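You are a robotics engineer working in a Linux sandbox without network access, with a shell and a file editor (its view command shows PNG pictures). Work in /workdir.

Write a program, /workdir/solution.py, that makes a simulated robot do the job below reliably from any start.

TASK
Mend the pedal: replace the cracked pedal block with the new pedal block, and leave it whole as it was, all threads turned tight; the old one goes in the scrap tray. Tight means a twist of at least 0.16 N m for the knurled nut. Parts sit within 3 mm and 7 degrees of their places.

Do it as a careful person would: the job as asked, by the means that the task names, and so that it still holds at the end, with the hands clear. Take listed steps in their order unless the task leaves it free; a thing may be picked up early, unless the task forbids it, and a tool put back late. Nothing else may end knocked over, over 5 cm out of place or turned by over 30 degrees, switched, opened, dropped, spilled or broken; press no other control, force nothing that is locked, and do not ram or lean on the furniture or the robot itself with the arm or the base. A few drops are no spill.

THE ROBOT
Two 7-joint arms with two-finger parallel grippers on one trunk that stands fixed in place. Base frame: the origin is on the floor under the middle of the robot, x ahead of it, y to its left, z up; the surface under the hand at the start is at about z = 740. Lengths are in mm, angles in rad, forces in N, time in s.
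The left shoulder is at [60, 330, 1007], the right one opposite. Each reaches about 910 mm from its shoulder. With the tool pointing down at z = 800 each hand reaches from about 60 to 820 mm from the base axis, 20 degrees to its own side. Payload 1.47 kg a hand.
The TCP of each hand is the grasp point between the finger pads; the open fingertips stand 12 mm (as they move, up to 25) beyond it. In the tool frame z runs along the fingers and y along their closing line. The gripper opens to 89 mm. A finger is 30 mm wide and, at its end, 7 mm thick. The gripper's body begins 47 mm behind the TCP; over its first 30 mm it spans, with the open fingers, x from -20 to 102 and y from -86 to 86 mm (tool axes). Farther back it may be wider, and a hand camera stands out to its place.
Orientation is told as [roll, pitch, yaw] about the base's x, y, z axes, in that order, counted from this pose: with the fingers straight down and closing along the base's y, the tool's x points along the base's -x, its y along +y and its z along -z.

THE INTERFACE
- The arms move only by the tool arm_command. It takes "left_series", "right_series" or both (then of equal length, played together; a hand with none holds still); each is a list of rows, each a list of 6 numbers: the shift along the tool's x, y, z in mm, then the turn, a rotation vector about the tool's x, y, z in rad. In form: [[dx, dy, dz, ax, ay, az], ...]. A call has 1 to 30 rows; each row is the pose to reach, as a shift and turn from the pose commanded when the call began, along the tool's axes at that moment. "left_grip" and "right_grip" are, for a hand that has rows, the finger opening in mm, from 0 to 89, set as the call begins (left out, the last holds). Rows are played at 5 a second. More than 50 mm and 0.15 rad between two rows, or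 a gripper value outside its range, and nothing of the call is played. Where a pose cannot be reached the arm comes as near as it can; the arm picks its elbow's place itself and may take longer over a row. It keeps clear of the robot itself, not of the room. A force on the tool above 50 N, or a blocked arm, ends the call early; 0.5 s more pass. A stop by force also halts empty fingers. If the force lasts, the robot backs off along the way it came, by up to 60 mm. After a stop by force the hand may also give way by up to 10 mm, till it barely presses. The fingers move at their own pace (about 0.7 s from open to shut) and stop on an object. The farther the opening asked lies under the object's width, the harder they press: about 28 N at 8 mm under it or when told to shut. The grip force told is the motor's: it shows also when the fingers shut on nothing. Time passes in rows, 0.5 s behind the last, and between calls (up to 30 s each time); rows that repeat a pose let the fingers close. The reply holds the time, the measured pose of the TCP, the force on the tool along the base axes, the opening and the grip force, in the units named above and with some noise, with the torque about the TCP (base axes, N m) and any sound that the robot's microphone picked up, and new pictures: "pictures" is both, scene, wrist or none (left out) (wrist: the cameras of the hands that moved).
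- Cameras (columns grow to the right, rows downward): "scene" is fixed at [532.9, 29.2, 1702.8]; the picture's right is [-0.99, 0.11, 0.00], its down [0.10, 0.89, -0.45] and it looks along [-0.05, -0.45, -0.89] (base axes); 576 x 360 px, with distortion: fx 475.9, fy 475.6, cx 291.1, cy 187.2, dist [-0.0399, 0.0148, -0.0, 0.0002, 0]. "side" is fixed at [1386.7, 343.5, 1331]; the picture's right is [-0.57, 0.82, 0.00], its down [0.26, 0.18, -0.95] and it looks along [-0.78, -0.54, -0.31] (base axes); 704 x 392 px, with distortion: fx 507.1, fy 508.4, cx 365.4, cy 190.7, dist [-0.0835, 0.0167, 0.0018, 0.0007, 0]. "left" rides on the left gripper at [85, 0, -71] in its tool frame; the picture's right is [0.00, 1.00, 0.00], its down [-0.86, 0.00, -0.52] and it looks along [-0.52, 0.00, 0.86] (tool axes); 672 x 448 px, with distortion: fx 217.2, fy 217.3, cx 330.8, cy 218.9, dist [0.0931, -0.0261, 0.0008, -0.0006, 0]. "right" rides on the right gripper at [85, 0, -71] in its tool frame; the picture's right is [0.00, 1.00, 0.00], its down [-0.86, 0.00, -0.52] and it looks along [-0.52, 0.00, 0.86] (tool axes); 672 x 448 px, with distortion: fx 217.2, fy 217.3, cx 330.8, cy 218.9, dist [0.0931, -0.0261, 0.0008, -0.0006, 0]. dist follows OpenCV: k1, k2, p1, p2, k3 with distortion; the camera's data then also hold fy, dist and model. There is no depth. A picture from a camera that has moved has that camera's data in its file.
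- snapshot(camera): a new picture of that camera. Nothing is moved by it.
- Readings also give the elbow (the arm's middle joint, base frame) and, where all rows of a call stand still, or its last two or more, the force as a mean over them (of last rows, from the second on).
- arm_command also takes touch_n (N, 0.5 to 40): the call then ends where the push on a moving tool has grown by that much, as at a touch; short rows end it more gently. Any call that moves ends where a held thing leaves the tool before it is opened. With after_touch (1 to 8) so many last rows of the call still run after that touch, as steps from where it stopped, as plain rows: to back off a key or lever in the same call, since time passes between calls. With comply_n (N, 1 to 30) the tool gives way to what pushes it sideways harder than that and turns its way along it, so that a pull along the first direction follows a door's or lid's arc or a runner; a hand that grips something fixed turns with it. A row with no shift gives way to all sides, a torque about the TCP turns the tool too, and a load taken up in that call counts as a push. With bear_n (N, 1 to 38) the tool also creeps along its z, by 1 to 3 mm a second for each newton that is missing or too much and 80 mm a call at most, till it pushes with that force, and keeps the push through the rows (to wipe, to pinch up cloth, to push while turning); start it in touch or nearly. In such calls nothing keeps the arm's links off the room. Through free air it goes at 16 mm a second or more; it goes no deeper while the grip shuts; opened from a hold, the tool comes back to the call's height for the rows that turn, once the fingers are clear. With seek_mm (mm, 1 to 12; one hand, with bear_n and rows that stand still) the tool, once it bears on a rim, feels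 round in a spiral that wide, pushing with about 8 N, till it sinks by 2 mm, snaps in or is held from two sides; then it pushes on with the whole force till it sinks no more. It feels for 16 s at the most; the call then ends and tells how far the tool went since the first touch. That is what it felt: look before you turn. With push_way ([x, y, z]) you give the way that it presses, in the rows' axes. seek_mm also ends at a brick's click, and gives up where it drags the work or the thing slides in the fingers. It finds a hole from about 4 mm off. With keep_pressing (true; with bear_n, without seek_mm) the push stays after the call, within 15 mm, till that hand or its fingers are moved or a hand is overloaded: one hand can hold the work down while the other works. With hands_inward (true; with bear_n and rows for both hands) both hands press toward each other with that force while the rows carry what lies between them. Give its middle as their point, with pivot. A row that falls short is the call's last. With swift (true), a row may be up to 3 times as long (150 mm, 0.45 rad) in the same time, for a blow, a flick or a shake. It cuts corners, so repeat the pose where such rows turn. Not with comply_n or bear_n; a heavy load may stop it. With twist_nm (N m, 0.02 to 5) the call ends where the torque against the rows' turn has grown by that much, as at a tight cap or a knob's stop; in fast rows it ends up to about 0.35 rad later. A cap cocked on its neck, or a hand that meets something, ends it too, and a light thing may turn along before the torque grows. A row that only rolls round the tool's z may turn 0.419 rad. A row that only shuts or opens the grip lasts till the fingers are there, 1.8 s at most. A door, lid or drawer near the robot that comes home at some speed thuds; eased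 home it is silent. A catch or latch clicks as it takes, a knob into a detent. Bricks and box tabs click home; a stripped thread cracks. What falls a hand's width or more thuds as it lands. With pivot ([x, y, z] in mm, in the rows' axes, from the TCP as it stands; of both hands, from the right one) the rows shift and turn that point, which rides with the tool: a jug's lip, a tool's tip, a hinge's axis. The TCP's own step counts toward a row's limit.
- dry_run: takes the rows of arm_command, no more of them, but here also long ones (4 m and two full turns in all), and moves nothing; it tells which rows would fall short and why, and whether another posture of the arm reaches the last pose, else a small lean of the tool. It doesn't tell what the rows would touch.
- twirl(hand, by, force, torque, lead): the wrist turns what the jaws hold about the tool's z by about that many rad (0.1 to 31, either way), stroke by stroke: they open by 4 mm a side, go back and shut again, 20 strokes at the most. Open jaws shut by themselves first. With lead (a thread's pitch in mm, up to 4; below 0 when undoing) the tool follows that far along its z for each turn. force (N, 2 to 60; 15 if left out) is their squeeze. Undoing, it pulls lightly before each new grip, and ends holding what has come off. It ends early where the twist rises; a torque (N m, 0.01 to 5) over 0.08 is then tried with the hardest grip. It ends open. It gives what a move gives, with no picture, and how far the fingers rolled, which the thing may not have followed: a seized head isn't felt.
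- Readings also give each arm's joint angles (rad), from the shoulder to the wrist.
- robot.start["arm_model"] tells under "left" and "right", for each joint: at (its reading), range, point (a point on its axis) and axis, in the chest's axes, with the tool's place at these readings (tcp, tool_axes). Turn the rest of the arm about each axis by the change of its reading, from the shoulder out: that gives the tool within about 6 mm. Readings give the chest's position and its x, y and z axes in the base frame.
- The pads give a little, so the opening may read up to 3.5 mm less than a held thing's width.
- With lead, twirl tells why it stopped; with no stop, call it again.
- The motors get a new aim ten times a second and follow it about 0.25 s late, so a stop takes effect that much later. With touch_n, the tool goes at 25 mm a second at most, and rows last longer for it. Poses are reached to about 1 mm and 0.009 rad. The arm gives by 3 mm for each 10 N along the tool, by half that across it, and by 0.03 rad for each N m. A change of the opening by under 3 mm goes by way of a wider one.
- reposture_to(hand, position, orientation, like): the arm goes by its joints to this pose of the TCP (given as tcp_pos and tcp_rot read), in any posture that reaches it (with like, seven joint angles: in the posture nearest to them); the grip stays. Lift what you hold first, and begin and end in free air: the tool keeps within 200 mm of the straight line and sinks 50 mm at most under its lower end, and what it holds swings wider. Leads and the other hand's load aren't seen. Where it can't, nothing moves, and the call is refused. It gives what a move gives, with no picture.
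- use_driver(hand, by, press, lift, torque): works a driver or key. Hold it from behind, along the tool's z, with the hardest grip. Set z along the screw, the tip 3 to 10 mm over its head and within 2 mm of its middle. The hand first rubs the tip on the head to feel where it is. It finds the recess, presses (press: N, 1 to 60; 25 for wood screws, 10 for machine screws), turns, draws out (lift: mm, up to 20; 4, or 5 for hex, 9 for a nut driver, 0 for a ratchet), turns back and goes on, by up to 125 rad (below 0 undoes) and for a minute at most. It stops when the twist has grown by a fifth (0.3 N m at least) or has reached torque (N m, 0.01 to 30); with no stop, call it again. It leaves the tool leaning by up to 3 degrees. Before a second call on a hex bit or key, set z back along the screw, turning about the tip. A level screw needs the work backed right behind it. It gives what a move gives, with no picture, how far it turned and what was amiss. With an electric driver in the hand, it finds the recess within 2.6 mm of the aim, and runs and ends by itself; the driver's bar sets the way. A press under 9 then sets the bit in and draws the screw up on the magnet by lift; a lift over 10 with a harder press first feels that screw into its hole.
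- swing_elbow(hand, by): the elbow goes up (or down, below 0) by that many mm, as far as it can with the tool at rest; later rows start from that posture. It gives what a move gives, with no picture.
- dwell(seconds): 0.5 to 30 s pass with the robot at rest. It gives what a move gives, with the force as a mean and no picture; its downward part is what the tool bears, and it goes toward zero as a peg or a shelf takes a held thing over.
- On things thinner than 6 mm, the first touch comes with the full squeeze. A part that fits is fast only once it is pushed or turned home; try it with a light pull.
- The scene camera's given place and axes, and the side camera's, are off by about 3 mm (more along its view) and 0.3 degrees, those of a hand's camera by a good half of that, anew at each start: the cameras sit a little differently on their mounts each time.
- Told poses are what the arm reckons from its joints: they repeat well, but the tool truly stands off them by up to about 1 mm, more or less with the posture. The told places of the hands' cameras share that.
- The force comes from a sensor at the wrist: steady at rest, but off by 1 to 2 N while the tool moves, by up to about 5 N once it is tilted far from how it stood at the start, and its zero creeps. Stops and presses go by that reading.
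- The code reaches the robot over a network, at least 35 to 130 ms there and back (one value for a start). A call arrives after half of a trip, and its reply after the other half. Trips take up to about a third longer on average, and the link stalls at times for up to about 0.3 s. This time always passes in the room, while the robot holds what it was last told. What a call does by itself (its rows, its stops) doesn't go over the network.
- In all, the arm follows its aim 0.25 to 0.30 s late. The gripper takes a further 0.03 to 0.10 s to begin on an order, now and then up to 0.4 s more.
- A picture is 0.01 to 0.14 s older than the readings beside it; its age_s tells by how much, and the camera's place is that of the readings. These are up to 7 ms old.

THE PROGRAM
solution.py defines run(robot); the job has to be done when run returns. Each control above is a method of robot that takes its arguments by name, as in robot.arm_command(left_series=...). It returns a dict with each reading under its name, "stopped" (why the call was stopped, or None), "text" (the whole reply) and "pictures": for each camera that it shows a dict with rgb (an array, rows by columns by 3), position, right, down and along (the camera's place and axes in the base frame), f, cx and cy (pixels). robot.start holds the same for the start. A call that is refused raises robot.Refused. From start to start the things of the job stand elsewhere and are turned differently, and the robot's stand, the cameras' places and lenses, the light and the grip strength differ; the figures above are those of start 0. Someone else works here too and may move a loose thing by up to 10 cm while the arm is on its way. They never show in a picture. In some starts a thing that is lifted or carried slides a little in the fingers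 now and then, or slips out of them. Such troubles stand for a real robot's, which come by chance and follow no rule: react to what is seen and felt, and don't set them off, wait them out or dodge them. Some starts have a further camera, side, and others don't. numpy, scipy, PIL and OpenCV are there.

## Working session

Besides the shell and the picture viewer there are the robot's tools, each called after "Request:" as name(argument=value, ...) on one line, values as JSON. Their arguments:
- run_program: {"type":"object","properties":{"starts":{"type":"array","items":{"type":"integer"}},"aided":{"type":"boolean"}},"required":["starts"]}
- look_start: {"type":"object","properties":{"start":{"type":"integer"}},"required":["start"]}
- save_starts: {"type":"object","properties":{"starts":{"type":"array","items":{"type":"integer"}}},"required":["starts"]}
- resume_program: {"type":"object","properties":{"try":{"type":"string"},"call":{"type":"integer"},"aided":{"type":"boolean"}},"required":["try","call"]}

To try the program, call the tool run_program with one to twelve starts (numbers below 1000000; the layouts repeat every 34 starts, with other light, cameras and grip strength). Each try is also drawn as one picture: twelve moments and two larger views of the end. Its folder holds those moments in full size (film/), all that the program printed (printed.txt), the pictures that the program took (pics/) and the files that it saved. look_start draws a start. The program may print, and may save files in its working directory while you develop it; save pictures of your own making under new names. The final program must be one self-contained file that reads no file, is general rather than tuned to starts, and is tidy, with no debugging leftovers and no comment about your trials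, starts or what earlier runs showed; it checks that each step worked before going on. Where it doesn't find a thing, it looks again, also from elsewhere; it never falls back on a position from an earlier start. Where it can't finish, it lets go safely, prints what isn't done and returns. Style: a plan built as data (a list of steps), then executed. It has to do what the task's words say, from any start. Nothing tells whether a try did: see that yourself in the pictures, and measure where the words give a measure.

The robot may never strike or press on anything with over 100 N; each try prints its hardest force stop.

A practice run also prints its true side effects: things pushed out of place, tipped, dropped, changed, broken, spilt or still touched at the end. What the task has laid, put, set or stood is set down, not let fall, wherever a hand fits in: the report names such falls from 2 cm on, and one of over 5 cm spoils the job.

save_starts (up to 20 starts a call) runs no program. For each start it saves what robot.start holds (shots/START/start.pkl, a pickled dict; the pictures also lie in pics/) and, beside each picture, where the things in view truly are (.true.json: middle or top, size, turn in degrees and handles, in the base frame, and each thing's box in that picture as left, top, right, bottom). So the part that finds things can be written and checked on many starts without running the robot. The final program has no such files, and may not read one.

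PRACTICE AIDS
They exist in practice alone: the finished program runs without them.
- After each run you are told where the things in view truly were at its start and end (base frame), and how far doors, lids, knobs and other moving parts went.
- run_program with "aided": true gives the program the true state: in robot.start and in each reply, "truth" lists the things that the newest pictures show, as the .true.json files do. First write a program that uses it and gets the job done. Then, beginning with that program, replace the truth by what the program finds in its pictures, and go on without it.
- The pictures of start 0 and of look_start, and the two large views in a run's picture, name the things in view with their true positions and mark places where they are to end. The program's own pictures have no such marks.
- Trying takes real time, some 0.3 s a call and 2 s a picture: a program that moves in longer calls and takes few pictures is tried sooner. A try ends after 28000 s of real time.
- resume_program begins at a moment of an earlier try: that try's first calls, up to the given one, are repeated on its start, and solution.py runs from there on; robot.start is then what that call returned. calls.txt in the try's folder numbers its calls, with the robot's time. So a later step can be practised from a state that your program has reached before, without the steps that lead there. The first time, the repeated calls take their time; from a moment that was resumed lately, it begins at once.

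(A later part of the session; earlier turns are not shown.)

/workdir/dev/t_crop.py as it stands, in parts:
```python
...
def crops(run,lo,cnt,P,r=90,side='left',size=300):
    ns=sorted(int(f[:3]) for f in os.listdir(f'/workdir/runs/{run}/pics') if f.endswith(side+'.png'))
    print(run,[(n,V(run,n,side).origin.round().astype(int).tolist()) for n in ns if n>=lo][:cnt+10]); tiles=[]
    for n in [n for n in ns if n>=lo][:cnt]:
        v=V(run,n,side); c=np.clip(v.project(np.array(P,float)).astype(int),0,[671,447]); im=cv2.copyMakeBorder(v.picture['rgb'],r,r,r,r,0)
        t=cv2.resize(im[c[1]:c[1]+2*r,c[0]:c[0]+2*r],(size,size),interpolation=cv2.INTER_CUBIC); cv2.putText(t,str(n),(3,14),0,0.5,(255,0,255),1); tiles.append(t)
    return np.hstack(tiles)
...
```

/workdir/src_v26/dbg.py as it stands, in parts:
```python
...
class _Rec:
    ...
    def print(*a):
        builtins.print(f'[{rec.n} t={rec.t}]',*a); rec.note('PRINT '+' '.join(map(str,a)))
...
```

View /workdir/runs/027_start257/film.png

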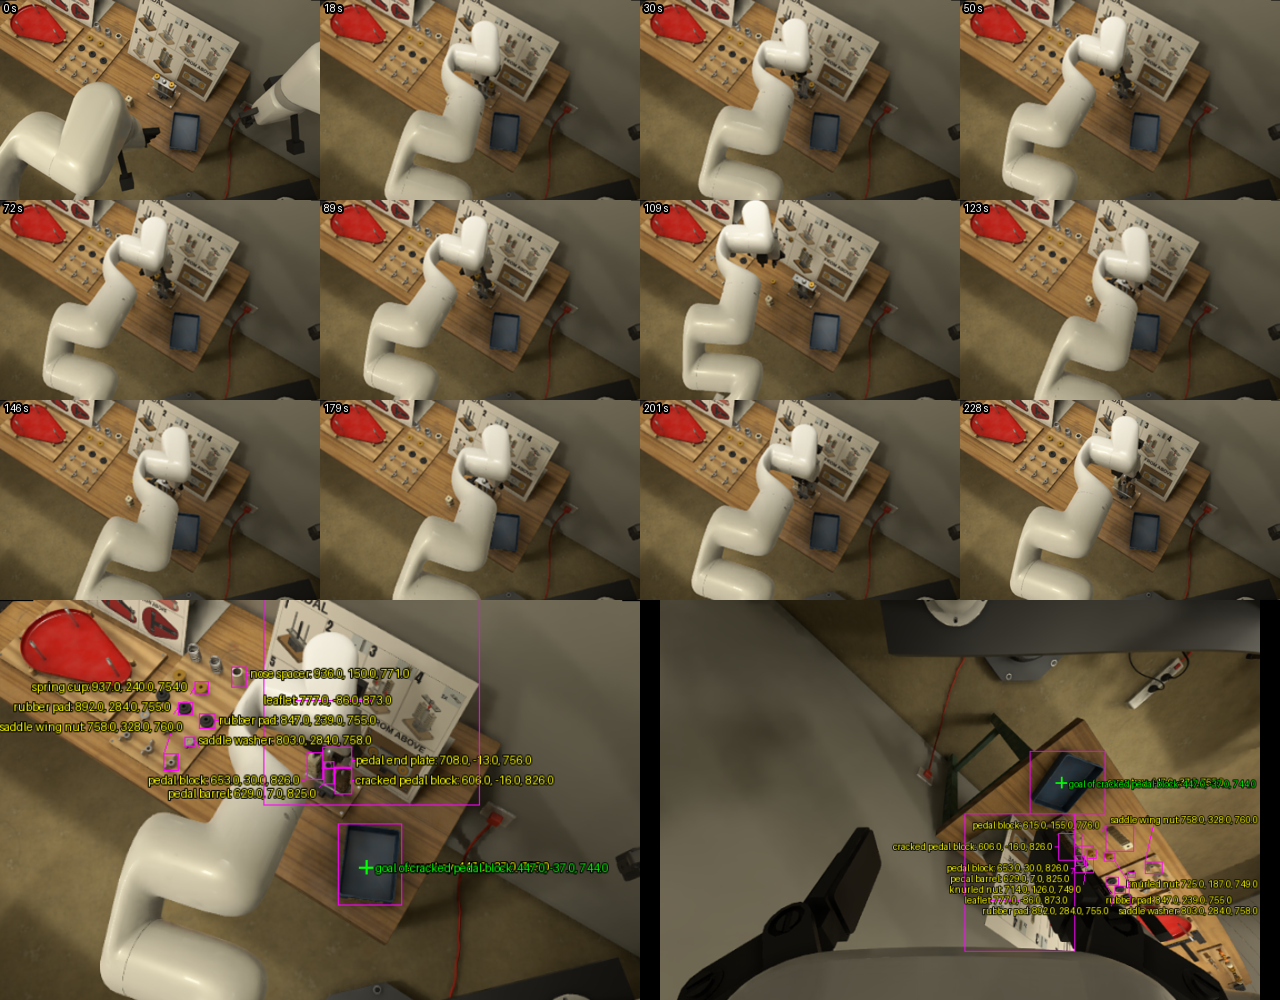

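```bash
cd /workdir; ls runs/027_start257 runs/027_start257/film; cat runs/027_start257/calls.txt | tail -n +55 | tr '\n' ';' | sed 's/ s arm_command//g'; cat src/p2_arm.py
```

```text
runs/027_start257:
calls.txt
film
film.png
pics
printed.txt
solution.py

runs/027_start257/film:
00_0s.png
01_18s.png
02_30s.png
03_50s.png
04_72s.png
05_89s.png
06_109s.png
07_123s.png
08_146s.png
09_179s.png
10_201s.png
11_228s.png
55 114.3;56 116.1;57 119.7;58 123.2;59 127.2;60 130.8;61 134.7;62 138.2;63 142.0;64 145.6;65 149.5;66 153.1;67 156.9;68 160.5;69 164.5;70 168.3;71 169.6;72 173.3;73 176.9;74 178.9;75 181.0;76 182.0;77 184.1;78 184.2 s snapshot;79 188.2;80 190.4;81 191.4;82 192.4;83 194.4;84 196.2;85 198.0;86 198.8;87 200.4;88 201.4;89 203.0;90 204.5;91 205.5;92 206.8;93 207.6;94 208.9;95 209.9;96 210.7;97 211.4;98 212.7;99 213.5;100 214.3;101 215.1;102 216.3;103 217.1;104 217.9;105 218.7;106 220.0;107 220.8;108 221.6;109 222.4;110 224.0;111 225.2;112 226.2;113 226.9;114 227.9;

# ---------------------------------------------------------------- the arm

FINGER_TIP = 25.0
FINGERS_DOWN = np.diag([-1.0, 1.0, -1.0])
WRIST_RANGE = 2.65
STILL = np.zeros(6)


class Setback(Exception):
    """A step didn't work out; it may be tried again."""


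def pointing_down(yaw, lean=0.0):
    """The tool's axes with the fingers down, leaned about their closing line."""
    return turned(UP, yaw) @ turned([0, 1, 0], lean) @ FINGERS_DOWN


def yaw_of(rotation):
    return np.arctan2(-rotation[0, 1], rotation[1, 1])


def is_leaned(rotation):
    return rotation[2, 2] > -0.98


@lru_cache(maxsize=32)
def hand_points(opening):
    """Points on the outside of the hand, in the tool's axes."""
    gap = opening / 2
    finger = [(-15, 15, gap, gap + 8, 0, FINGER_TIP), (-15, 15, gap, gap + 13, -16, 0),
              (-12, 12, gap, gap + 20, -35, -16), (-8, 8, gap, gap + 32, -47, -33), (-8, 8, gap, gap + 43, -92, -45)]
    body = [(-23, 23, -54, 54, -70, -47), (-36, 36, -55, 55, -150, -70), (-59, -36, -21, 21, -121, -79),
            (36, 107, -15, 15, -125, -61), (-50, 50, -50, 50, -290, -150)]
    mirrored = [(x0, x1, -y1, -y0, z0, z1) for x0, x1, y0, y1, z0, z1 in finger]
    points = []
    for box in np.reshape(finger + mirrored + body, (-1, 3, 2)):
        ticks = [np.linspace(low, high, int((high - low) / 14) + 2) for low, high in box]
        cells = np.stack(np.meshgrid(*ticks), -1).reshape(-1, 3)
        points.append(cells[((cells == box[:, 0]) | (cells == box[:, 1])).any(1)])
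    return np.vstack(points)


class Arm:
    """One arm, moved by poses in the base frame."""

    def __init__(self, robot, side):
        self.robot, self.side, self.reading = robot, side, robot.start
        self.sense = 1 if side == "left" else -1
        shoulder = robot.start["arm_model"][side]["point"][0]
        self.shoulder = np.add(robot.start["chest position"], np.dot(shoulder, robot.start["chest axes"]))
        self.mount_error = np.zeros(6)
        self.take_aim(1.0)

    @property
    def position(self):
        return np.array(self.reading[self.side + "_tcp_pos"], float)

    @property
    def rotation(self):
        return Rotation.from_euler("xyz", self.reading[self.side + "_tcp_rot"]).as_matrix() @ FINGERS_DOWN

    @property
    def width(self):
        return self.reading[self.side + "_gripper_width"]

    @property
    def twist(self):
        """The last joint's angle, counted anticlockwise from above."""
        return self.sense * self.reading[self.side + "_joint angles"][6]

    @property
    def stopped(self):
        return self.reading.get("stopped")

    def look(self):
        return View(self.robot.snapshot(camera=self.side)["pictures"][self.side], True, self.mount_error)

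    def bearing(self, point):
        return np.arctan2(point[1] - self.shoulder[1], point[0] - self.shoulder[0])

    def easy_yaw(self, point):
        """The yaw that has the wrist near the middle of its range over a point."""
        return self.bearing(point) + np.pi

    def slack(self, position, rotation):
        """How far a pose lies inside the reach: the wrist's bend sits 247 behind the TCP and 76 beside the tool."""
        to_wrist = position - 247 * rotation[:, 2] - self.shoulder
        along = to_wrist @ rotation[:, 2]
        return 649 - np.hypot(along, np.linalg.norm(to_wrist - along * rotation[:, 2]) - 76)

    def within_reach(self, position, rotation):
        """The pose, tipped outward about the fingers' ends by as little as the reach asks for."""
        pivot = position + 20 * rotation[:, 2]
        axis = np.cross(heading(self.bearing(position)), UP)
        for tip in np.arange(0.0, 0.7, 0.004):
            tipped = turned(axis, tip) @ rotation
            if self.slack(pivot - 20 * tipped[:, 2], tipped) >= 5:
                return pivot - 20 * tipped[:, 2], tipped
        raise Setback("a place is out of reach")

    def take_aim(self, share):
        """Moves the reckoning of the commanded pose toward the measured one; rows count from the commanded pose."""
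        if share < 1:
            self.aim = self.aim + share * (self.position - self.aim)
            self.aim_rotation = turned(turn_between(self.aim_rotation, self.rotation), share) @ self.aim_rotation
        else:
            self.aim, self.aim_rotation = self.position, self.rotation
        self.doubt = max(share / (1 + share), 0.15)

    def command(self, rows, grip=None, **options):
        """Plays rows; tells whether they ran to their end."""
        options[self.side + "_series"] = np.asarray(rows, float).tolist()
        if grip is not None:
            options[self.side + "_grip"] = float(grip)
        self.reading = self.robot.arm_command(**options)
        self.aim = self.aim + self.aim_rotation @ rows[-1][:3]
        self.aim_rotation = self.aim_rotation @ turned(rows[-1][3:], 1)
        if self.stopped or "bear_n" in options or not self.is_at(self.aim, self.aim_rotation):
            self.take_aim(1.0)
        elif np.linalg.norm(self.reading[self.side + "_force"]) < 1.5:
            self.take_aim(self.doubt)
        return not self.stopped

    def is_at(self, position, rotation, within=4.0):
        """Whether the TCP, and a point 100 mm from it, stand within so much of a pose."""
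        turn = np.linalg.norm(turn_between(rotation, self.rotation))
        return max(np.linalg.norm(position - self.position), 100 * turn) < within

    def grip(self, opening):
        self.command([STILL], opening)

    def move(self, position, rotation, step=40.0, swing=None, hold=0, grip=None, **options):
        """Goes straight to a pose; swing is the way round the vertical, where the shorter one won't do."""
        start, start_rotation = self.aim, self.aim_rotation
        position, rotation = self.within_reach(position, rotation)
        if swing is None:
            swing = wrap(yaw_of(rotation) - yaw_of(start_rotation))
        rest = turn_between(start_rotation, turned(UP, -swing) @ rotation)
        count = int(max(np.linalg.norm(position - start) / step, (abs(swing) + np.linalg.norm(rest)) / 0.13)) + 1
        shares = np.r_[np.arange(1, count + 1) / count, np.ones(hold)]
        for first in range(0, len(shares), 24):
            rows = [self.row_to(start + share * (position - start),
                                turned(UP, share * swing) @ turned(rest, share) @ start_rotation)
                    for share in shares[first:first + 24]]
            if not self.command(rows, grip, **options):
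                return False
        return True

    def row_to(self, position, rotation):
        return (np.array([position - self.aim, turn_between(self.aim_rotation, rotation)]) @ self.aim_rotation).ravel()

    def roll(self, angle, step=0.41, lead=0.0, before=(), **options):
        """Rolls anticlockwise from above, rising by lead for each turn, after the rows given in before."""
        rows = list(before)
        start = rows[-1] if rows else np.zeros(6)
        count = int(abs(angle) / step) + 1
        rows += [start - np.array([0, 0, lead / (2 * np.pi), 0, 0, 1]) * angle * (k + 1) / count for k in range(count)]
        return self.command(rows, **options)

    def sweep(self, position, rotation, grip=None):
        """Goes to a pose through free air, the way round that keeps the wrist inside its range."""
        sideways = wrap(self.bearing(position) - self.bearing(self.position))
        swing = min(wrap(yaw_of(rotation) - yaw_of(self.rotation)) + np.array([-2, 0, 2]) * np.pi,
                    key=lambda angle: abs(self.twist + angle - sideways))
        early = np.clip(self.twist + swing, -WRIST_RANGE, WRIST_RANGE) - self.twist
        if abs(early) > 0.5 and self.rotation[2, 2] < -0.97:
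            yaw = yaw_of(self.rotation)
            if not self.roll(early, grip=grip):
                return False
            swing -= early + wrap(yaw_of(self.rotation) - yaw - early)
        return self.move(position, rotation, swing=swing, grip=grip)

    def twirl(self, angle, torque):
        self.reading = self.robot.twirl(hand=self.side, by=angle, force=30, torque=torque, lead=1.0)
        self.take_aim(1.0)
```

```bash
cd /workdir; cat > solution.py <<'EOF'
import numpy as np
def run(robot):
    print(robot.start["text"][:900])
    for cam in ("left", "side"):
        r = robot.snapshot(camera=cam)
        for t in r.get("truth", []):
            if "pedal" in str(t.get("name")): print(cam, t)
    r = robot.arm_command(left_series=[[0,0,-20,0,0,0],[0,0,-40,0,0,0]])
    r = robot.snapshot(camera="left")
    for t in r.get("truth", []):
        if "plate" in str(t.get("name")): print(t)
EOF
cat dev/resume_lib.py; cat dev/resume230.py; cat src/dbg.py
```

```text
# ======== development only: rebuild the job's state from an earlier try ========
import json, os
from PIL import Image
def old_view(run,n,side):
    d=json.load(open(f'/workdir/runs/{run}/pics/{n:03d}_{side}.json')); d['rgb']=np.array(Image.open(f'/workdir/runs/{run}/pics/{n:03d}_{side}.png').convert('RGB'))
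    return View(d,True)
def restore(job,run,side,centre,angle,tray,parts):
    ns=sorted(int(f[:3]) for f in os.listdir(f'/workdir/runs/{run}/pics') if f.endswith(side+'.png'))[1:5]
    job.arm=job.arms[side=='right']; job.views=[old_view(run,n,side) for n in ns]; job.centre=np.array(centre,float); job.angle=angle
    s=[]
    for v in job.views[1:]:
        b=see_pedal(v,job.level(job.centre,NUT_TOP),60)
        if b is not None: s.append((v,b[np.argsort(b@heading(angle))]))
    m,job.angle,job.arm.mount_error,_=fit_pedal(s,job.centre,angle,TABLE+NUT_TOP); job.centre=at_height(m,TABLE)
    for v in job.views: v.correct(job.arm.mount_error)
    job.table=TableMap(job.views,job.centre); job.tray=(at_height(tray,TABLE),np.radians(tray[2])); job.guesses=1
    for n,(place,foot) in parts.items():
        job.parts[n].put(place,job.seat(n) if foot is None else foot,turned(UP,job.angle))
def run(robot):
    st=dict(robot.start); ref=pickle.load(open('/workdir/shots/26/start.pkl','rb'))
    for k in ('arm_model','chest position','chest axes'): st.setdefault(k,ref[k])
    robot.start.update(st)
    job=Job(robot)
    restore(job,'024_start230','left',(594,42,740),np.radians(45),(396,-4,-130),{'first nut':('table',(487,102,740)),'second nut':('lost',(571,19,740)),'end plate':('pedal',None),'new block':('pedal',None),'cracked block':('tray',(411,-17,744))})
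    attempt(job,Step('stand it up',Job.put_by,(job.parts['second nut'],)))
    print({n:(p.place,p.foot.round()) for n,p in job.parts.items()}); job.withdraw(); job.arm.look()


# ======== development only ========
import pickle, sys, traceback
class _Rec:
    def __init__(s, robot):
        s.r=robot; s.start=robot.start; s.Refused=robot.Refused; s.f=open('trace.txt','w'); s.pics=[]; s.job=None; s.n=0; s.t=0; s.last=robot.start
    def who(s):
        fr=sys._getframe(3); o=[]
        while fr and fr.f_code.co_name not in ('attempt','run'):
            o.append(fr.f_code.co_name); fr=fr.f_back
        return '.'.join(x for x in o[::-1] if x not in ('command','move','go'))
    def note(s,x): s.f.write(x+'\n'); s.f.flush()
    def __getattr__(s,name):
        def call(**kw):
            s.n+=1; who=s.who()
            try: r=getattr(s.r,name)(**kw)
            except s.Refused as e:
                s.note(f'{s.n} REFUSED {who} {name} {kw} {e}'); raise
            h=kw.get('hand') or ('left' if 'left_series' in kw else 'right' if 'right_series' in kw else s.job.arm.side)
            if name=='snapshot':
                a=s.job.arm; T=[t for t in r.get('truth') or [] if 'centre' in t and any(k in t['name'] for k in ('block','knurled nut','end plate','tray'))]
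                pic=r['pictures'][kw['camera']]
                s.pics.append(dict(n=s.n,tag=who,pic={k:v for k,v in pic.items() if k!='rgb'},jpg=cv2.imencode('.png',pic['rgb'])[1],p=a.position,R=a.rotation,w=a.width,truth=T,mount=a.mount_error,
                    centre=s.job.centre,angle=s.job.angle,parts={k:(p.place,p.foot,p.axes) for k,p in s.job.parts.items()}))
                ld=s.job.load; x=''
                if ld and T:
                    c=a.position+a.rotation@(ld.middle)
                    t=min(T,key=lambda t:np.linalg.norm(t['centre']-c))
                    x=f" held {t['name']} off(tool)={np.round((t['centre']-c)@a.rotation,1)} tilt={t['tilt']}"
                elif T and 'look_round' in who:
                    t=min(T,key=lambda t:apart(t['centre'],a.position)); x=f" under {t['name']} {t['centre']} tilt={t['tilt']}"
                s.note(f"{s.n} PIC{len(s.pics)-1} {who}{x}")
            elif name!='dry_run':
                s.t=r['t']; rows=kw.get(h+'_series')
                o={k:v for k,v in kw.items() if 'series' not in k and k!='hand'}
                s.note(f"{s.n} t={r['t']} {who} {o} rows={len(rows) if rows else 0} p={r[h+'_tcp_pos']} r={r[h+'_tcp_rot']} F={r[h+'_force']} w={r[h+'_gripper_width']} gf={r[h+'_finger_force']} q7={r[h+'_joint angles'][6]}"
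                       +(f" STOP {r['stopped']}" if r['stopped'] else '')+(' SHORT '+r['text'][:200] if 'reach' in r['text'] else '')+''.join(f' {k}={r[k]}' for k in ('fingers rolled','sound','sounds') if k in r)
                       +(' TEXT '+r['text'][:400] if 'seek_mm' in kw else ''))
            return r
        return call
CHECK_TIGHT=True
def check_tight(rec):
    j=rec.job; a=j.arm
    for name in ('first nut','second nut'):
        nut=j.parts[name]
        if nut.place!='pedal' or nut.turned_in<20 or j.parts['new block'].place!='pedal': return
        def yaw():
            a.look(); T=[t for t in rec.pics[-1]['truth'] if 'nut' in t['name'] and apart(t['centre'],j.seat(name))<5]
            return T and T[0]['yaw']
        j.reach_round_nut(nut,0.3); y0=yaw(); a.grip(0); a.grip(0); t0=a.reading[a.side+'_wrist_torque'][2]; w=a.twist
        a.roll(-0.45,0.016,twist_nm=0.165); st=a.stopped; t1=a.reading[a.side+'_wrist_torque'][2]; w-=a.twist
        a.grip(32); print('TIGHT',name,y0,yaw(),'rolled %.2f'%w,t0,t1,bool(st))
    j.rise()
_ff=Job.find_fallen
def _find_fallen(job,part):
    _ff(job,part)
    T=[t for e in job.robot.pics[-3:] for t in e['truth']]
    t=min(T,key=lambda t:np.linalg.norm(t['centre']-part.middle),default=None)
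    print('FOUND',part.name,part.place,'tilt %.0f'%np.degrees(np.arccos(part.axes[2,2].clip(-1,1))),t and (t['name'][:7],t['tilt'],np.round(part.middle-t['centre']).astype(int).tolist()))
Job.find_fallen=_find_fallen
_bo=Job.bring_over_seat
def _bring(job,part,yaw):
    _bo(job,part,yaw); keep=job.arm.reading
    if 'truth' in job.robot.start: job.arm.look()
Job.bring_over_seat=_bring
_run=run
def run(robot):
    rec=_Rec(robot); init=Job.__init__
    def hook(self,r): init(self,r); rec.job=self
    Job.__init__=hook
    global print
    import builtins
    def print(*a):
        builtins.print(f'[{rec.n} t={rec.t}]',*a); rec.note('PRINT '+' '.join(map(str,a)))
    try:
        _run(rec)
        if CHECK_TIGHT: check_tight(rec)
    except Exception: builtins.print(traceback.format_exc()[-1200:]); rec.note(traceback.format_exc())
    finally: pickle.dump(rec.pics,open('log.pkl','wb'))
```

Request:
resume_program(try="027_start257", call=90, aided=true)

```text
start 257: the program ran to its end; ended at 206 s after 4 calls; force stops 0; side effects: none; picture: runs/028_start257/film.png
truly, at the start (base frame, mm): pedal block middle [653.0, 30.0, 826.0], turned -135.0 degrees; pedal block middle [615.0, 155.0, 776.0], turned -48.0 degrees; pedal barrel middle [629.0, 7.0, 825.0], turned -135.0 degrees; pedal end plate middle [629.0, 7.0, 870.0], turned -135.0 degrees; knurled nut middle [653.0, 30.0, 874.0], turned -135.0 degrees; knurled nut middle [606.0, -16.0, 874.0], turned -135.0 degrees; cracked pedal block middle [606.0, -16.0, 826.0], turned -135.0 degrees; scrap tray top [447.0, -37.0, 744.0], turned -110.0 degrees; scrap tray middle [447.0, -37.0, 755.0], turned -110.0 degrees
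truly, at the end (base frame, mm): pedal block middle [653.0, 30.0, 826.0], turned -135.0 degrees; pedal block middle [615.0, 155.0, 776.0], turned -48.0 degrees; pedal barrel middle [629.0, 7.0, 825.0], turned -135.0 degrees; pedal end plate middle [613.0, -9.0, 879.0], turned -137.0 degrees; knurled nut middle [714.0, 126.0, 749.0], turned -68.0 degrees; knurled nut middle [725.0, 187.0, 749.0], turned 18.0 degrees; cracked pedal block middle [606.0, -16.0, 826.0], turned -135.0 degrees; scrap tray top [447.0, -37.0, 744.0], turned -110.0 degrees; leaflet middle [777.0, -86.0, 873.0], turned -138.0 degrees; scrap tray middle [447.0, -37.0, 755.0], turned -110.0 degrees; rubber pad middle [847.0, 239.0, 755.0], turned -135.0 degrees; saddle washer middle [803.0, 284.0, 758.0], turned -135.0 degrees; nose spacer middle [936.0, 150.0, 771.0], turned -135.0 degrees; saddle wing nut middle [758.0, 328.0, 760.0], turned -45.0 degrees; rubber pad middle [892.0, 284.0, 755.0], turned -135.0 degrees; spring cup middle [937.0, 240.0, 754.0], turned -135.0 degrees
t: 204.5
left_tcp_pos: [629.5, 6.5, 930.8]
left_tcp_rot: [0.003, 0.0, 2.353]
left_force: [-0.1, -0.1, -0.5]
left_wrist_torque: [0.03, -0.02, 0.01]
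left_gripper_width: 3.2
left_finger_force: 3.4
left_joint angles: [0.471, 0.698, 0.073, 1.152, -0.045, 1.292, -0.25]
left_elbow: [262.0, 223.0, 1198.0]
right_tcp_pos: [280.2, -329.8, 1160.0]
right_tcp_rot: [0.0, 0.0, 0.0]
right_force: [0.1, 0.2, -0.3]
right_wrist_torque: [-0.02, 0.03, -0.01]
right_gripper_width: 88.9
right_finger_force: 0.0
right_joint angles: [1.021, -0.965, -0.421, 2.089, -0.37, 1.95, -2.513]
right_elbow: [-32.8, -523.0, 1212.9]
left joints allow a turn about the tool's z of: [2.967, -3.491]
chest position: [-0.0, -0.1, 1007.1]
chest axes: [[1.0, 0.0, -0.0001], [0.0, 1.0, 0.0], [0.0001, 0.0, 1.0]]
left {'name': 'pedal block', 'centre': [653.0, 30.0, 826.0], 'size': [24.0, 24.0, 72.0], 'yaw': -135.0, 'tilt': 0, 'foot_top_z': [790.0, 862.0]}
left {'name': 'pedal block', 'centre': [615.0, 155.0, 776.0], 'size': [24.0, 24.0, 72.0], 'yaw': -48.0, 'tilt': 0, 'foot_top_z': [740.0, 812.0]}
left {'name': 'pedal barrel', 'centre': [629.0, 7.0, 825.0], 'size': [18.0, 18.0, 71.0], 'yaw': -135.0, 'tilt': 0, 'foot_top_z': [790.0, 861.0]}
left {'name': 'pedal end plate', 'centre': [613.0, -10.0, 879.0], 'size': [98.0, 28.0, 16.0], 'yaw': -137.0, 'tilt': 11, 'foot_top_z': [862.0, 896.0]}
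left {'name': 'cracked pedal block', 'centre': [606.0, -16.0, 826.0], 'size': [24.0, 24.0, 72.0], 'yaw': -135.0, 'tilt': 0, 'foot_top_z': [790.0, 862.0]}
side {'name': 'pedal block', 'centre': [653.0, 30.0, 826.0], 'size': [24.0, 24.0, 72.0], 'yaw': -135.0, 'tilt': 0, 'foot_top_z': [790.0, 862.0]}
side {'name': 'pedal block', 'centre': [615.0, 155.0, 776.0], 'size': [24.0, 24.0, 72.0], 'yaw': -48.0, 'tilt': 0, 'foot_top_z': [740.0, 812.0]}
side {'name': 'pedal barrel', 'centre': [629.0, 7.0, 825.0], 'size': [18.0, 18.0, 71.0], 'yaw': -135.0, 'tilt': 0, 'foot_top_z': [790.0, 861.0]}
side {'name': 'pedal end plate', 'centre': [613.0, -9.0, 879.0], 'size': [98.0, 28.0, 16.0], 'yaw': -137.0, 'tilt': 11, 'foot_top_z': [862.0, 896.0]}
side {'name': 'cracked pedal block', 'centre': [606.0, -16.0, 826.0], 'size': [24.0, 24.0, 72.0], 'yaw': -135.0, 'tilt': 0, 'foot_top_z': [790.0, 862.0]}
{'name': 'pedal end plate', 'centre': [613.0, -9.0, 879.0], 'size': [98.0, 28.0, 16.0], 'yaw': -137.0, 'tilt': 11, 'foot_top_z': [862.0, 896.0]}
```

```bash
cd /workdir; cp final_v27.py solution.py; ls runs/028_start257/pics; python -c "
from PIL import Image
import glob
fs=sorted(glob.glob('runs/028_start257/pics/*.png')); print(fs)
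ims=[Image.open(f).convert('RGB') for f in fs if 'left' in f][-2:]
W=Image.new('RGB',(1344,448))
for i,m in enumerate(ims): W.paste(m,(672*i,0))
W.save('/tmp/v.png')"; cat src/p3_parts.py
```

```text
118_left.json
118_left.png
119_side.json
119_side.png
121_left.json
121_left.png
['runs/028_start257/pics/118_left.png', 'runs/028_start257/pics/119_side.png', 'runs/028_start257/pics/121_left.png']


# ---------------------------------------------------------------- the parts

@dataclass(frozen=True)
class Kind:
    """The shape of a part, whose own axes have their origin in the middle of its underside."""
    pieces: tuple       # the corners of its convex pieces
    half: tuple         # half its length and width
    height: float
    width: float        # where the fingers take it when it stands
    depth: float        # how far the fingertips then reach under its top
    turns: int          # how many turns about its axis are alike
    holes: tuple
    hole_radius: float
    see: object         # finds standing ones in a view
    sure: float         # the score from which such a find counts
    lies: tuple         # its axes in each way that it can come to rest
    rests: tuple        # tilts to set it down at, best first, each with how far off it still settles there
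    holds: tuple        # ways to take it once fallen: point, closing line and width


def cylinder(radius, bottom, top):
    return np.vstack([circle(height * UP, radius, 12) for height in (bottom, top)])


def cuboid(half_length, half_width, top):
    return np.array(list(product((-half_length, half_length), (-half_width, half_width), (0.0, top))))


STANDING = np.eye(3)
TIPPED = turned([0, 1, 0], 0.86)
LEANING = turned([0, 1, 0], 1.1)
ON_ITS_SIDE = turned([0, 1, 0], np.pi / 2)
ON_ITS_EDGE = turned([1, 0, 0], 2.11)
UPSIDE_DOWN = turned([0, 1, 0], np.pi)

NUT = Kind(
    pieces=(cylinder(7.5, 0, 6), cylinder(11.2, 6, 18)), half=(11, 11), height=18, width=22.0, depth=10, turns=12,
    holes=((0, 0, 18),), hole_radius=3.0, see=see_nuts, sure=0.4,
    lies=(STANDING, TIPPED, ON_ITS_SIDE, UPSIDE_DOWN), rests=((0, 0.35), (np.pi / 2, 0.4), (np.pi, 0.01)),
    holds=((9 * UP, UP, 18.0), *((z * UP, heading(k * np.pi / 6), 22.0) for z in (9, 12, 17.5) for k in range(6))))
PLATE = Kind(
    pieces=(cuboid(49, 14, 3), cylinder(8.6, 3, 15)), half=(49, 14), height=15, width=17.2, depth=10, turns=2,
    holes=((-ROD_OFFSET, 0, 3), (ROD_OFFSET, 0, 3)), hole_radius=3.8, see=see_plates, sure=0.52,
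    lies=(STANDING, ON_ITS_EDGE, UPSIDE_DOWN), rests=((0, 1.2), (np.pi, 0.01)),
    holds=((14 * UP, (0, 1, 0), 17.2), *(((x, 0, 1.5), (0, 1, 0), 28.0) for x in (-35, 0, 35)),
           *(((x, y, 1.5), UP, 3.0) for x in (-28, 28) for y in (-7, 7))))
BLOCK = Kind(
    pieces=(cuboid(12, 12, 72),), half=(12, 12), height=72, width=24.0, depth=30, turns=4,
    holes=((0, 0, 72),), hole_radius=3.4, see=see_blocks, sure=0.7,
    lies=(STANDING, LEANING, ON_ITS_SIDE), rests=((0, 0.01), (np.pi / 2, 0.01)),
    holds=((36 * UP, UP, 72.0), *((z * UP, line, 24.0) for z in (15, 36, 57) for line in ((1, 0, 0), (0, 1, 0)))))


@dataclass(eq=False)
class Part:
    """A part, its place and its pose; in the hand, the pose is in the tool's axes.

    The places are pedal, hand, tray, table (standing there), unseen (standing, but not where it was),
    fallen (in a known pose from which it can't be taken as usual) and lost.
    """
    name: str
    kind: Kind
    tint: object        # tells the pixels that may show it
    sure: float         # the match from which its outline counts as found
    place: str = "unseen"
    foot: np.ndarray = None
    axes: np.ndarray = None
    width: float = 0.0
    release: np.ndarray = None
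    turned_in: float = 0.0

    def put(self, place, foot, axes):
        self.place, self.foot, self.axes = place, np.array(foot, float), axes

    def hold(self, foot, axes, width, release=None):
        """Notes a hold; release is the tool's axes for setting down a part that was taken as it had fallen."""
        self.put("hand", foot, axes)
        self.width, self.release = width, release

    @property
    def setting_axes(self):
        return self.axes.T if self.release is None else self.release

    def alike_poses(self):
        """The part as it is and, for a block, which is the same at both ends, turned over."""
        return [self] + [replace(self, foot=self.top, axes=self.axes @ UPSIDE_DOWN)] * (self.kind is BLOCK)

    @property
    def top(self):
        return self.foot + self.kind.height * self.axes[:, 2]

    @property
    def middle(self):
        return (self.foot + self.top) / 2

    @property
    def points(self):
        return self.foot + np.vstack(self.kind.pieces) @ self.axes.T

    @property
    def turn(self):
        return np.arctan2(self.axes[1, 0], self.axes[0, 0])


def release_for(part, rotation, rests):
    """How to set down a part taken with these tool axes at the best of these tilts that the table lets the hand reach.

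    Gives a cost and the tool's axes, which are None if there is no way.
    """
    direction = rotation @ part.axes[:, 2]
    tilt = np.arccos(np.clip(direction[2], -1, 1))
    axis = np.cross(direction, UP)
    axes = [axis / np.linalg.norm(axis)] if np.linalg.norm(axis) > 0.2 else [rotation[:, 1], -rotation[:, 1]]
    hand = hand_points(part.width + 14)
    fingers = hand[:, 2] > 0
    for rank, (rest, leeway) in enumerate(rests):
        for short, axis in product(np.arange(0, leeway, 0.04), axes):
            release = turned(axis, tilt - rest - short) @ rotation
            heights = hand @ release[2] - (part.points @ release[2]).min()
            drop, margin = -heights[fingers].min(), heights[~fingers].min()
            if drop < 4 and margin > 8 and release[2, 2] < -0.05 and abs(release[2, 1]) < 0.55:
                return 600 * rank + 100 * short + 100 * (1 + release[2, 2]) ** 2 + 300 / min(margin, 30), release
    return np.inf, None


# ---------------------------------------------------------------- finding a part that has fallen

def ramp(value, zero, span):
    return np.clip((value - zero) / span, -1, 1)


def brassy(light, red, yellow):
    glare = (light > 0.3) & (red < -0.15)
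    golden = np.minimum(ramp(yellow - 1.5 * red, 0.17, 0.1), ramp(yellow, -0.15, 0.1))
    return golden * np.clip(light + 2.2, 0, 1) * ~glare


def steely(light, red, yellow):
    return np.minimum.reduce([ramp(-red - yellow, 0.27, 0.12), ramp(red, -0.38, 0.08), ramp(light, -1.3, 0.3)])


def creamy(light, red, yellow):
    return np.minimum.reduce([ramp(-red - 0.5 * yellow, 0.15, 0.08), ramp(red, -0.36, 0.08), ramp(light, -1.0, 0.3),
                              ramp(-yellow, 0.06, 0.06)])


def tray_region(red, yellow):
    """The pixels within the outline of the largest blue patch."""
    blue = cv2.morphologyEx(np.uint8(red + yellow < -0.8), cv2.MORPH_OPEN, np.ones((3, 3)))
    patches, _ = cv2.findContours(blue, cv2.RETR_EXTERNAL, cv2.CHAIN_APPROX_SIMPLE)
    region = np.zeros_like(blue)
    if patches:
        cv2.fillConvexPoly(region, cv2.convexHull(max(patches, key=cv2.contourArea)), 1)
    return region > 0


def dingy(light, red, yellow):
    """The cracked block is as brown as wood, but greyer than the wood round it, and lined both ways."""
    brown = np.minimum(ramp(red, -0.14, 0.05), ramp(0.28 - np.abs(yellow + 0.05), 0, 0.1))
    red_around = (cv2.medianBlur(np.uint8(np.clip(300 * red * (brown > 0) + 150, 0, 255)), 81) - 150.0) / 300
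    greyer = np.clip(red_around - cv2.GaussianBlur(red, (0, 0), 1.5), -0.05, 0.1)
    crossed = np.log(np.sqrt(np.abs(cv2.cornerMinEigenVal(light, 5))) + 0.002)
    grooved = cv2.GaussianBlur(np.minimum(cv2.morphologyEx(light, cv2.MORPH_BLACKHAT, np.ones((5, 5))), 0.3), (0, 0), 2)
    on_wood = ramp(42 * greyer + 2 * np.clip(crossed - np.median(crossed), 0, 1.5) + 13 * grooved, 1.4, 1.5)
    return np.minimum(np.where(tray_region(red, yellow), 1, on_wood), brown)


class Silhouettes:
    """Views reduced to how much each pixel has a part's tint, from -1 to 1, with the known things blanked out."""

    def __init__(self, views, part, known):
        self.kind, self.masks = part.kind, []
        for view in views:
            mask = np.float32(part.tint(*np.moveaxis(view.layers, -1, 0)))
            for corners in map(view.project, known):
                if corners.min() > -100:
                    cv2.fillConvexPoly(mask, cv2.convexHull(np.int32(corners)), 0)
            self.masks.append((view, mask))

    def spots(self, centre, possible):
        """Where the tint stands out from its surroundings, at the height of the part lying or standing."""
        step, found = 3.0, []
        for height in {14, max(self.kind.height - 4, 14)}:
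            points, score = grid(centre + height * UP, 300, step), 0.0
            for view, mask in self.masks:
                plan = cv2.remap(mask, np.float32(view.project(points)), None, cv2.INTER_LINEAR)
                score += (ring_mean(plan, 0, 9, step) - 0.7 * ring_mean(plan, 15, 29, step)) / len(self.masks)
            score *= possible(points.reshape(-1, 3)).reshape(score.shape)
            found += [points[cell] for cell in peaks(score, 9, 10 if height == 14 else 3, 0.1)]
        return found

    def match(self, foot, axes):
        """How much more of the tint lies inside the part's outline than round it; a nut's bore counts too."""
        total = 0.0
        for view, mask in self.masks:
            outlines = [view.project(foot + piece @ axes.T) for piece in self.kind.pieces]
            corner = np.floor(np.vstack(outlines).min(0)) - 5
            size = np.int32(np.vstack(outlines).max(0) - corner) + 6
            if corner.min() < -90 or size.max() > 300:
                continue
            inside = np.zeros(size[::-1], np.uint8)
            for outline in outlines:
                cv2.fillConvexPoly(inside, cv2.convexHull(np.int32((outline - corner) * 16)), 255, cv2.LINE_AA, 4)
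            rim = cv2.dilate(inside, np.ones((7, 7))) - inside
            seen = cv2.warpAffine(mask, np.column_stack([np.eye(2), -corner]), tuple(size))
            total += np.average(seen, weights=inside) - np.average(seen, weights=rim)
            if self.kind is NUT:
                total += 0.4 * self.bore_contrast(view, foot, axes)
        return total / len(self.masks)

    @staticmethod
    def bore_contrast(view, foot, axes):
        """Above zero where a bore that should show does, below where it doesn't."""
        sight = (view.origin - foot) @ axes[:, 2] / np.linalg.norm(view.origin - foot)
        if abs(sight) < 0.3:
            return 0.0
        face, ring = foot + NUT.height * (sight > 0) * axes[:, 2], circle(np.zeros(3), 1, 8) @ axes.T
        core, rim = view.sample(face + np.array([1.5 * ring, 5.5 * ring]))[..., LIGHT]
        return np.clip(np.median(rim) - core.mean(), 0, 0.8) - 0.4 * abs(sight)

    def fit(self, spot, floor_under):
        """The resting pose near a spot that matches best: (score, foot, axes). Poses off the floor must earn it."""
        corners = np.vstack(self.kind.pieces) - self.kind.height / 2 * UP
        size = np.linalg.norm(corners, axis=1).max()

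        def judge(x, lie):
            axes = turned(UP, x[3] / size) @ turned([x[4], x[5], 0], 1 / size) @ lie
            middle = at_height(x, floor_under(x) + abs(x[2]) - (corners @ axes[2]).min())
            rise = abs(x[2]) - (corners @ axes[2]).min() + (corners @ lie[2]).min()
            foot = middle - self.kind.height / 2 * axes[:, 2]
            return self.match(foot, axes) - 0.04 * np.sqrt(abs(rise) + np.hypot(x[4], x[5])), foot, axes

        def climb(x, lie):
            best = judge(x, lie)
            for step in (6, 3, 1.5, 0.7):
                for _ in range(8):
                    before = best
                    for move in step * np.vstack([np.eye(6), -np.eye(6)]):
                        trial = judge(x + move, lie)
                        if trial[0] > best[0]:
                            best, x = trial, x + move
                    if best is before:
                        break
            return best

        starts = [np.array([*(spot + along * size * heading(turn))[:2], 0, size * turn, 0, 0])
                  for turn in np.arange(12) * np.pi / 6 for along in (-0.55, 0, 0.55)]
        fits = [climb(x, lie) for lie in self.kind.lies for x in sorted(starts, key=lambda x: -judge(x, lie)[0])[:3]]
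        return max(fits, key=lambda found: found[0])
```

View /tmp/v.png

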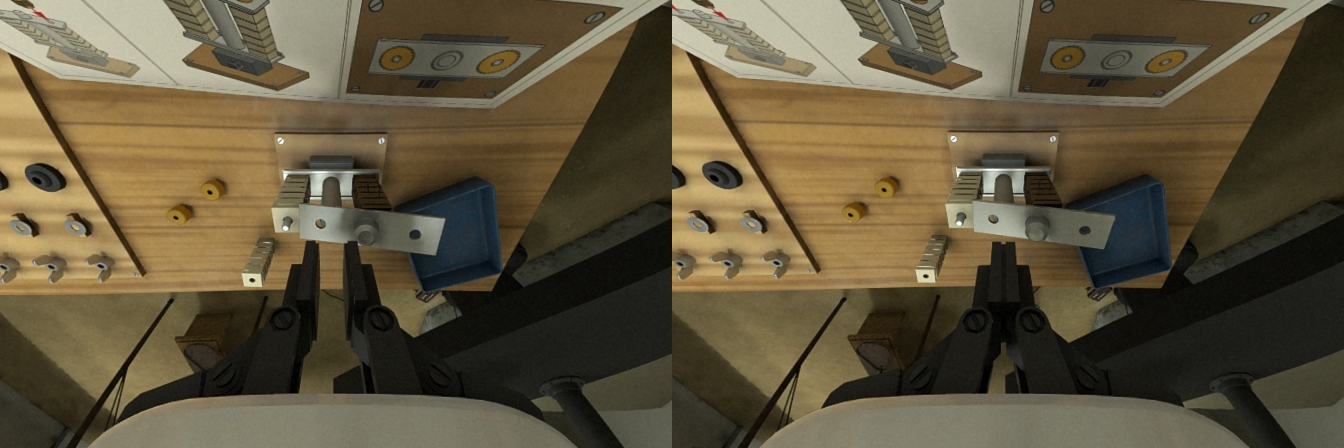

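```bash
cd /workdir; cat runs/027_start251/printed.txt | cut -c1-200; ls runs/027_start251/pics | grep png | tr '\n' ' '; cat dev/t_crop.py dev/t_223.py dev/t_230b.py dev/lib.py; cat src/p0_head.py | head -70
```

```text
put on the new block: the new block has left the fingers
put on the new block: the hand has no way to the new block
put on the new block: the hand has no way to the new block
put on the new block: the hand has no way to the new block
put on the new block: the hand has no way to the new block
put on the new block: the hand has no way to the new block
Not done: put on the new block; put on the end plate; screw on the second nut; screw on the first nut; tighten the first nut; tighten the second nut; check the pedal; lift the hand clear
000_left.png 000_right.png 000_scene.png 000_side.png 005_right.png 008_right.png 012_right.png 015_right.png 063_right.png 106_right.png 123_right.png 140_right.png 142_right.png 149_right.png 152_right.png 154_right.png 159_right.png 167_right.png 170_right.png 174_right.png 177_right.png 180_right.png 186_right.png 191_right.png 194_right.png 198_right.png 201_right.png 204_right.png 210_right.png 215_right.png 218_right.png 221_right.png 225_right.png 228_right.png 233_right.png 239_right.png 242_right.png 245_right.png 248_right.png 251_right.png 257_right.png 262_right.png 265_right.png 268_right.png 272_right.png 275_right.png 280_right.png from t_223 import *
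import os
def crops(run,lo,cnt,P,r=90,side='left',size=300):
    ns=sorted(int(f[:3]) for f in os.listdir(f'/workdir/runs/{run}/pics') if f.endswith(side+'.png'))
    print(run,[(n,V(run,n,side).origin.round().astype(int).tolist()) for n in ns if n>=lo][:cnt+10]); tiles=[]
    for n in [n for n in ns if n>=lo][:cnt]:
        v=V(run,n,side); c=np.clip(v.project(np.array(P,float)).astype(int),0,[671,447]); im=cv2.copyMakeBorder(v.picture['rgb'],r,r,r,r,0)
        t=cv2.resize(im[c[1]:c[1]+2*r,c[0]:c[0]+2*r],(size,size),interpolation=cv2.INTER_CUBIC); cv2.putText(t,str(n),(3,14),0,0.5,(255,0,255),1); tiles.append(t)
    return np.hstack(tiles)
if __name__=='__main__':
    Image.fromarray(np.vstack([crops('027_start251',178,4,(593,-20,761)),crops('027_start257',120,4,(708,-13,756))])).save('/tmp/v.png')
from lib import *
import json
from PIL import Image
def V(run,n,side='left'):
    d=json.load(open(f'/workdir/runs/{run}/pics/{n:03d}_{side}.json')); d['rgb']=np.array(Image.open(f'/workdir/runs/{run}/pics/{n:03d}_{side}.png').convert('RGB'))
    return S.View(d,True)
if __name__=='__main__':
    tiles=[]
    for n in (5,9,12,16,62,105,121,137,140,146,150,154,157,161,165,169,172):
        v=V('023_start223',n)
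        f=S.see_blocks(v,S.at_height(v.origin,812),300)
        print(n,v.origin.round(),[(p[:2].round(1).tolist(),round(np.degrees(t)),round(float(s),2)) for p,t,s in f])
        if n in (146,150,154,157,161,165):
            c=v.project(np.array([615,155,812.])).astype(int); im=cv2.copyMakeBorder(v.picture['rgb'],80,80,80,80,0)
            tiles.append(cv2.resize(im[c[1]+20:c[1]+140,c[0]+20:c[0]+140],None,fx=3,fy=3,interpolation=cv2.INTER_CUBIC))
    Image.fromarray(np.vstack([np.hstack(tiles[:3]),np.hstack(tiles[3:])])).save('/tmp/v.png')
from lib import *
exec(open('/workdir/dev/resume_lib.py').read(),S.__dict__)
import time
class R:
    start=pickle.load(open('/workdir/shots/26/start.pkl','rb')); Refused=Exception
j=S.Job(R()); run='024_start230'
S.restore(j,run,'left',(594,42,740),np.radians(45),(396,-4,-130),{'first nut':('table',(487,102,740)),'second nut':('lost',(571,19,740)),'end plate':('pedal',None),'new block':('pedal',None),'cracked block':('tray',(411,-17,744))})
part=j.parts['second nut']; P=np.array([[778,142,751.]]); last=part.foot
print(j.centre,j.table.leaflet_edge,j.table.to_leaflet,j.table.leaflet_gap(P),j.could_hold(P,last))
for ns in ((220,223,227),(270,273,276),(280,283,286)):
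    vs=[S.old_view(run,n,'left') for n in ns]
    for v in vs: v.correct(j.arm.mount_error)
    look=j.level(np.mean([v.origin for v in vs],0),0); far=j.silhouettes(vs,part)
    spots=[last,*far.spots(look,lambda p:j.could_hold(p,last))]
    fits=sorted((far.fit(s,j.floor_under) for s in spots),key=lambda f:-f[0])
    print(ns,[(round(float(s),2),(f+9*a[:,2]).round().astype(int).tolist(),round(np.degrees(np.arccos(a[2,2].clip(-1,1))))) for s,f,a in fits[:5]])
    s,f,a=fits[0]
    if S.apart(f,P[0])<20:
        g=S.replace(part,foot=f,axes=a); c,way=j.best_way_to_take(g,S.NUT.rests); print(' way',c,way and (way[0][0].round(),way[0][1][:,2].round(2)))
import pickle,cv2,numpy as np,sys
sys.path.insert(0,'/workdir')
import importlib.util
import glob
src=''.join(open(f).read() for f in sorted(glob.glob('/workdir/src/p?_*.py')))
import types
S=types.ModuleType('S'); sys.modules['S']=S; exec(compile(src,'S','exec'),S.__dict__)
def log(run): return pickle.load(open(f'/workdir/runs/{run}/log.pkl','rb'))
def view(e):
    pic=dict(e['pic'],rgb=cv2.imdecode(e['jpg'],1))
    return S.View(pic,True,e['mount'])
"""Mend the pedal: swap the cracked block for the new one and screw the pedal together again.

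Lengths are in mm and angles in rad. Positions are in the robot's base frame.
"""
from dataclasses import dataclass, replace
from functools import lru_cache
from itertools import product

import cv2
import numpy as np
from scipy import ndimage
from scipy.optimize import least_squares
from scipy.spatial.transform import Rotation

UP = np.array([0.0, 0.0, 1.0])
TABLE = 740.0

# The pedal and its parts; heights count from the table.
ROD_OFFSET = 33.0
BLOCK_SEAT = 50.0
PLATE_SEAT = 122.0
NUT_SEAT = 125.0
STUD_TOP = 133.0
CAP_TOP = 137.0
NUT_TOP = 143.0
THREAD = 12 * np.pi
TIGHTENING = (0.22,) * 6 + (0.2, 0.2, 0.19, 0.18, 0.18, 0.175, 0.17, 0.17, 0.165, 0.165)
TRAY_HALF = np.array([55.0, 75.0])
TRAY_FLOOR = 4.0
TRAY_RIM = 30.0


def wrap(angle, period=2 * np.pi):
    return (angle + period / 2) % period - period / 2


def heading(angle):
    return np.array([np.cos(angle), np.sin(angle), 0.0])


def turned(axis, angle):
    return Rotation.from_rotvec(np.multiply(axis, angle)).as_matrix()


def turn_between(first, second):
    """The rotation vector, in the base frame, that takes one set of axes to another."""
    return Rotation.from_matrix(second @ first.T).as_rotvec()


def at_height(point, z):
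    return np.array([point[0], point[1], z], float)


def apart(a, b):
    return float(np.hypot(a[0] - b[0], a[1] - b[1]))


def prism_gap(points, centre, turn, half, top):
    """How far points lie outside a box that stands on the table."""
    local = np.abs((points - centre) @ turned(UP, turn))
    outside = np.column_stack([local[:, :2] - half, points[:, 2] - top])
    return np.linalg.norm(np.maximum(outside, 0), axis=1) + np.minimum(outside.max(1), 0)
```

```bash
cd /workdir/dev; python -c "
from t_crop import *
a=crops('027_start251',180,4,(593,-20,761),side='right',r=80,size=330)
b=crops('027_start251',198,4,(593,-20,761),side='right',r=110,size=330)
Image.fromarray(np.vstack([a,b])).save('/tmp/v.png')"
```

```text
027_start251 [(180, [668, 23, 994]), (186, [530, 37, 910]), (191, [609, -71, 1028]), (194, [659, 59, 1028]), (198, [521, 65, 1028]), (201, [611, -103, 995]), (204, [668, 24, 994]), (210, [531, 36, 910]), (215, [609, -71, 1028]), (218, [660, 58, 1028]), (221, [521, 65, 1028]), (225, [611, -103, 994]), (228, [668, 23, 994]), (233, [530, 37, 910])]
027_start251 [(198, [521, 65, 1028]), (201, [611, -103, 995]), (204, [668, 24, 994]), (210, [531, 36, 910]), (215, [609, -71, 1028]), (218, [660, 58, 1028]), (221, [521, 65, 1028]), (225, [611, -103, 994]), (228, [668, 23, 994]), (233, [530, 37, 910]), (239, [609, -71, 1028]), (242, [660, 58, 1028]), (245, [521, 65, 1028]), (248, [612, -103, 994])]
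```

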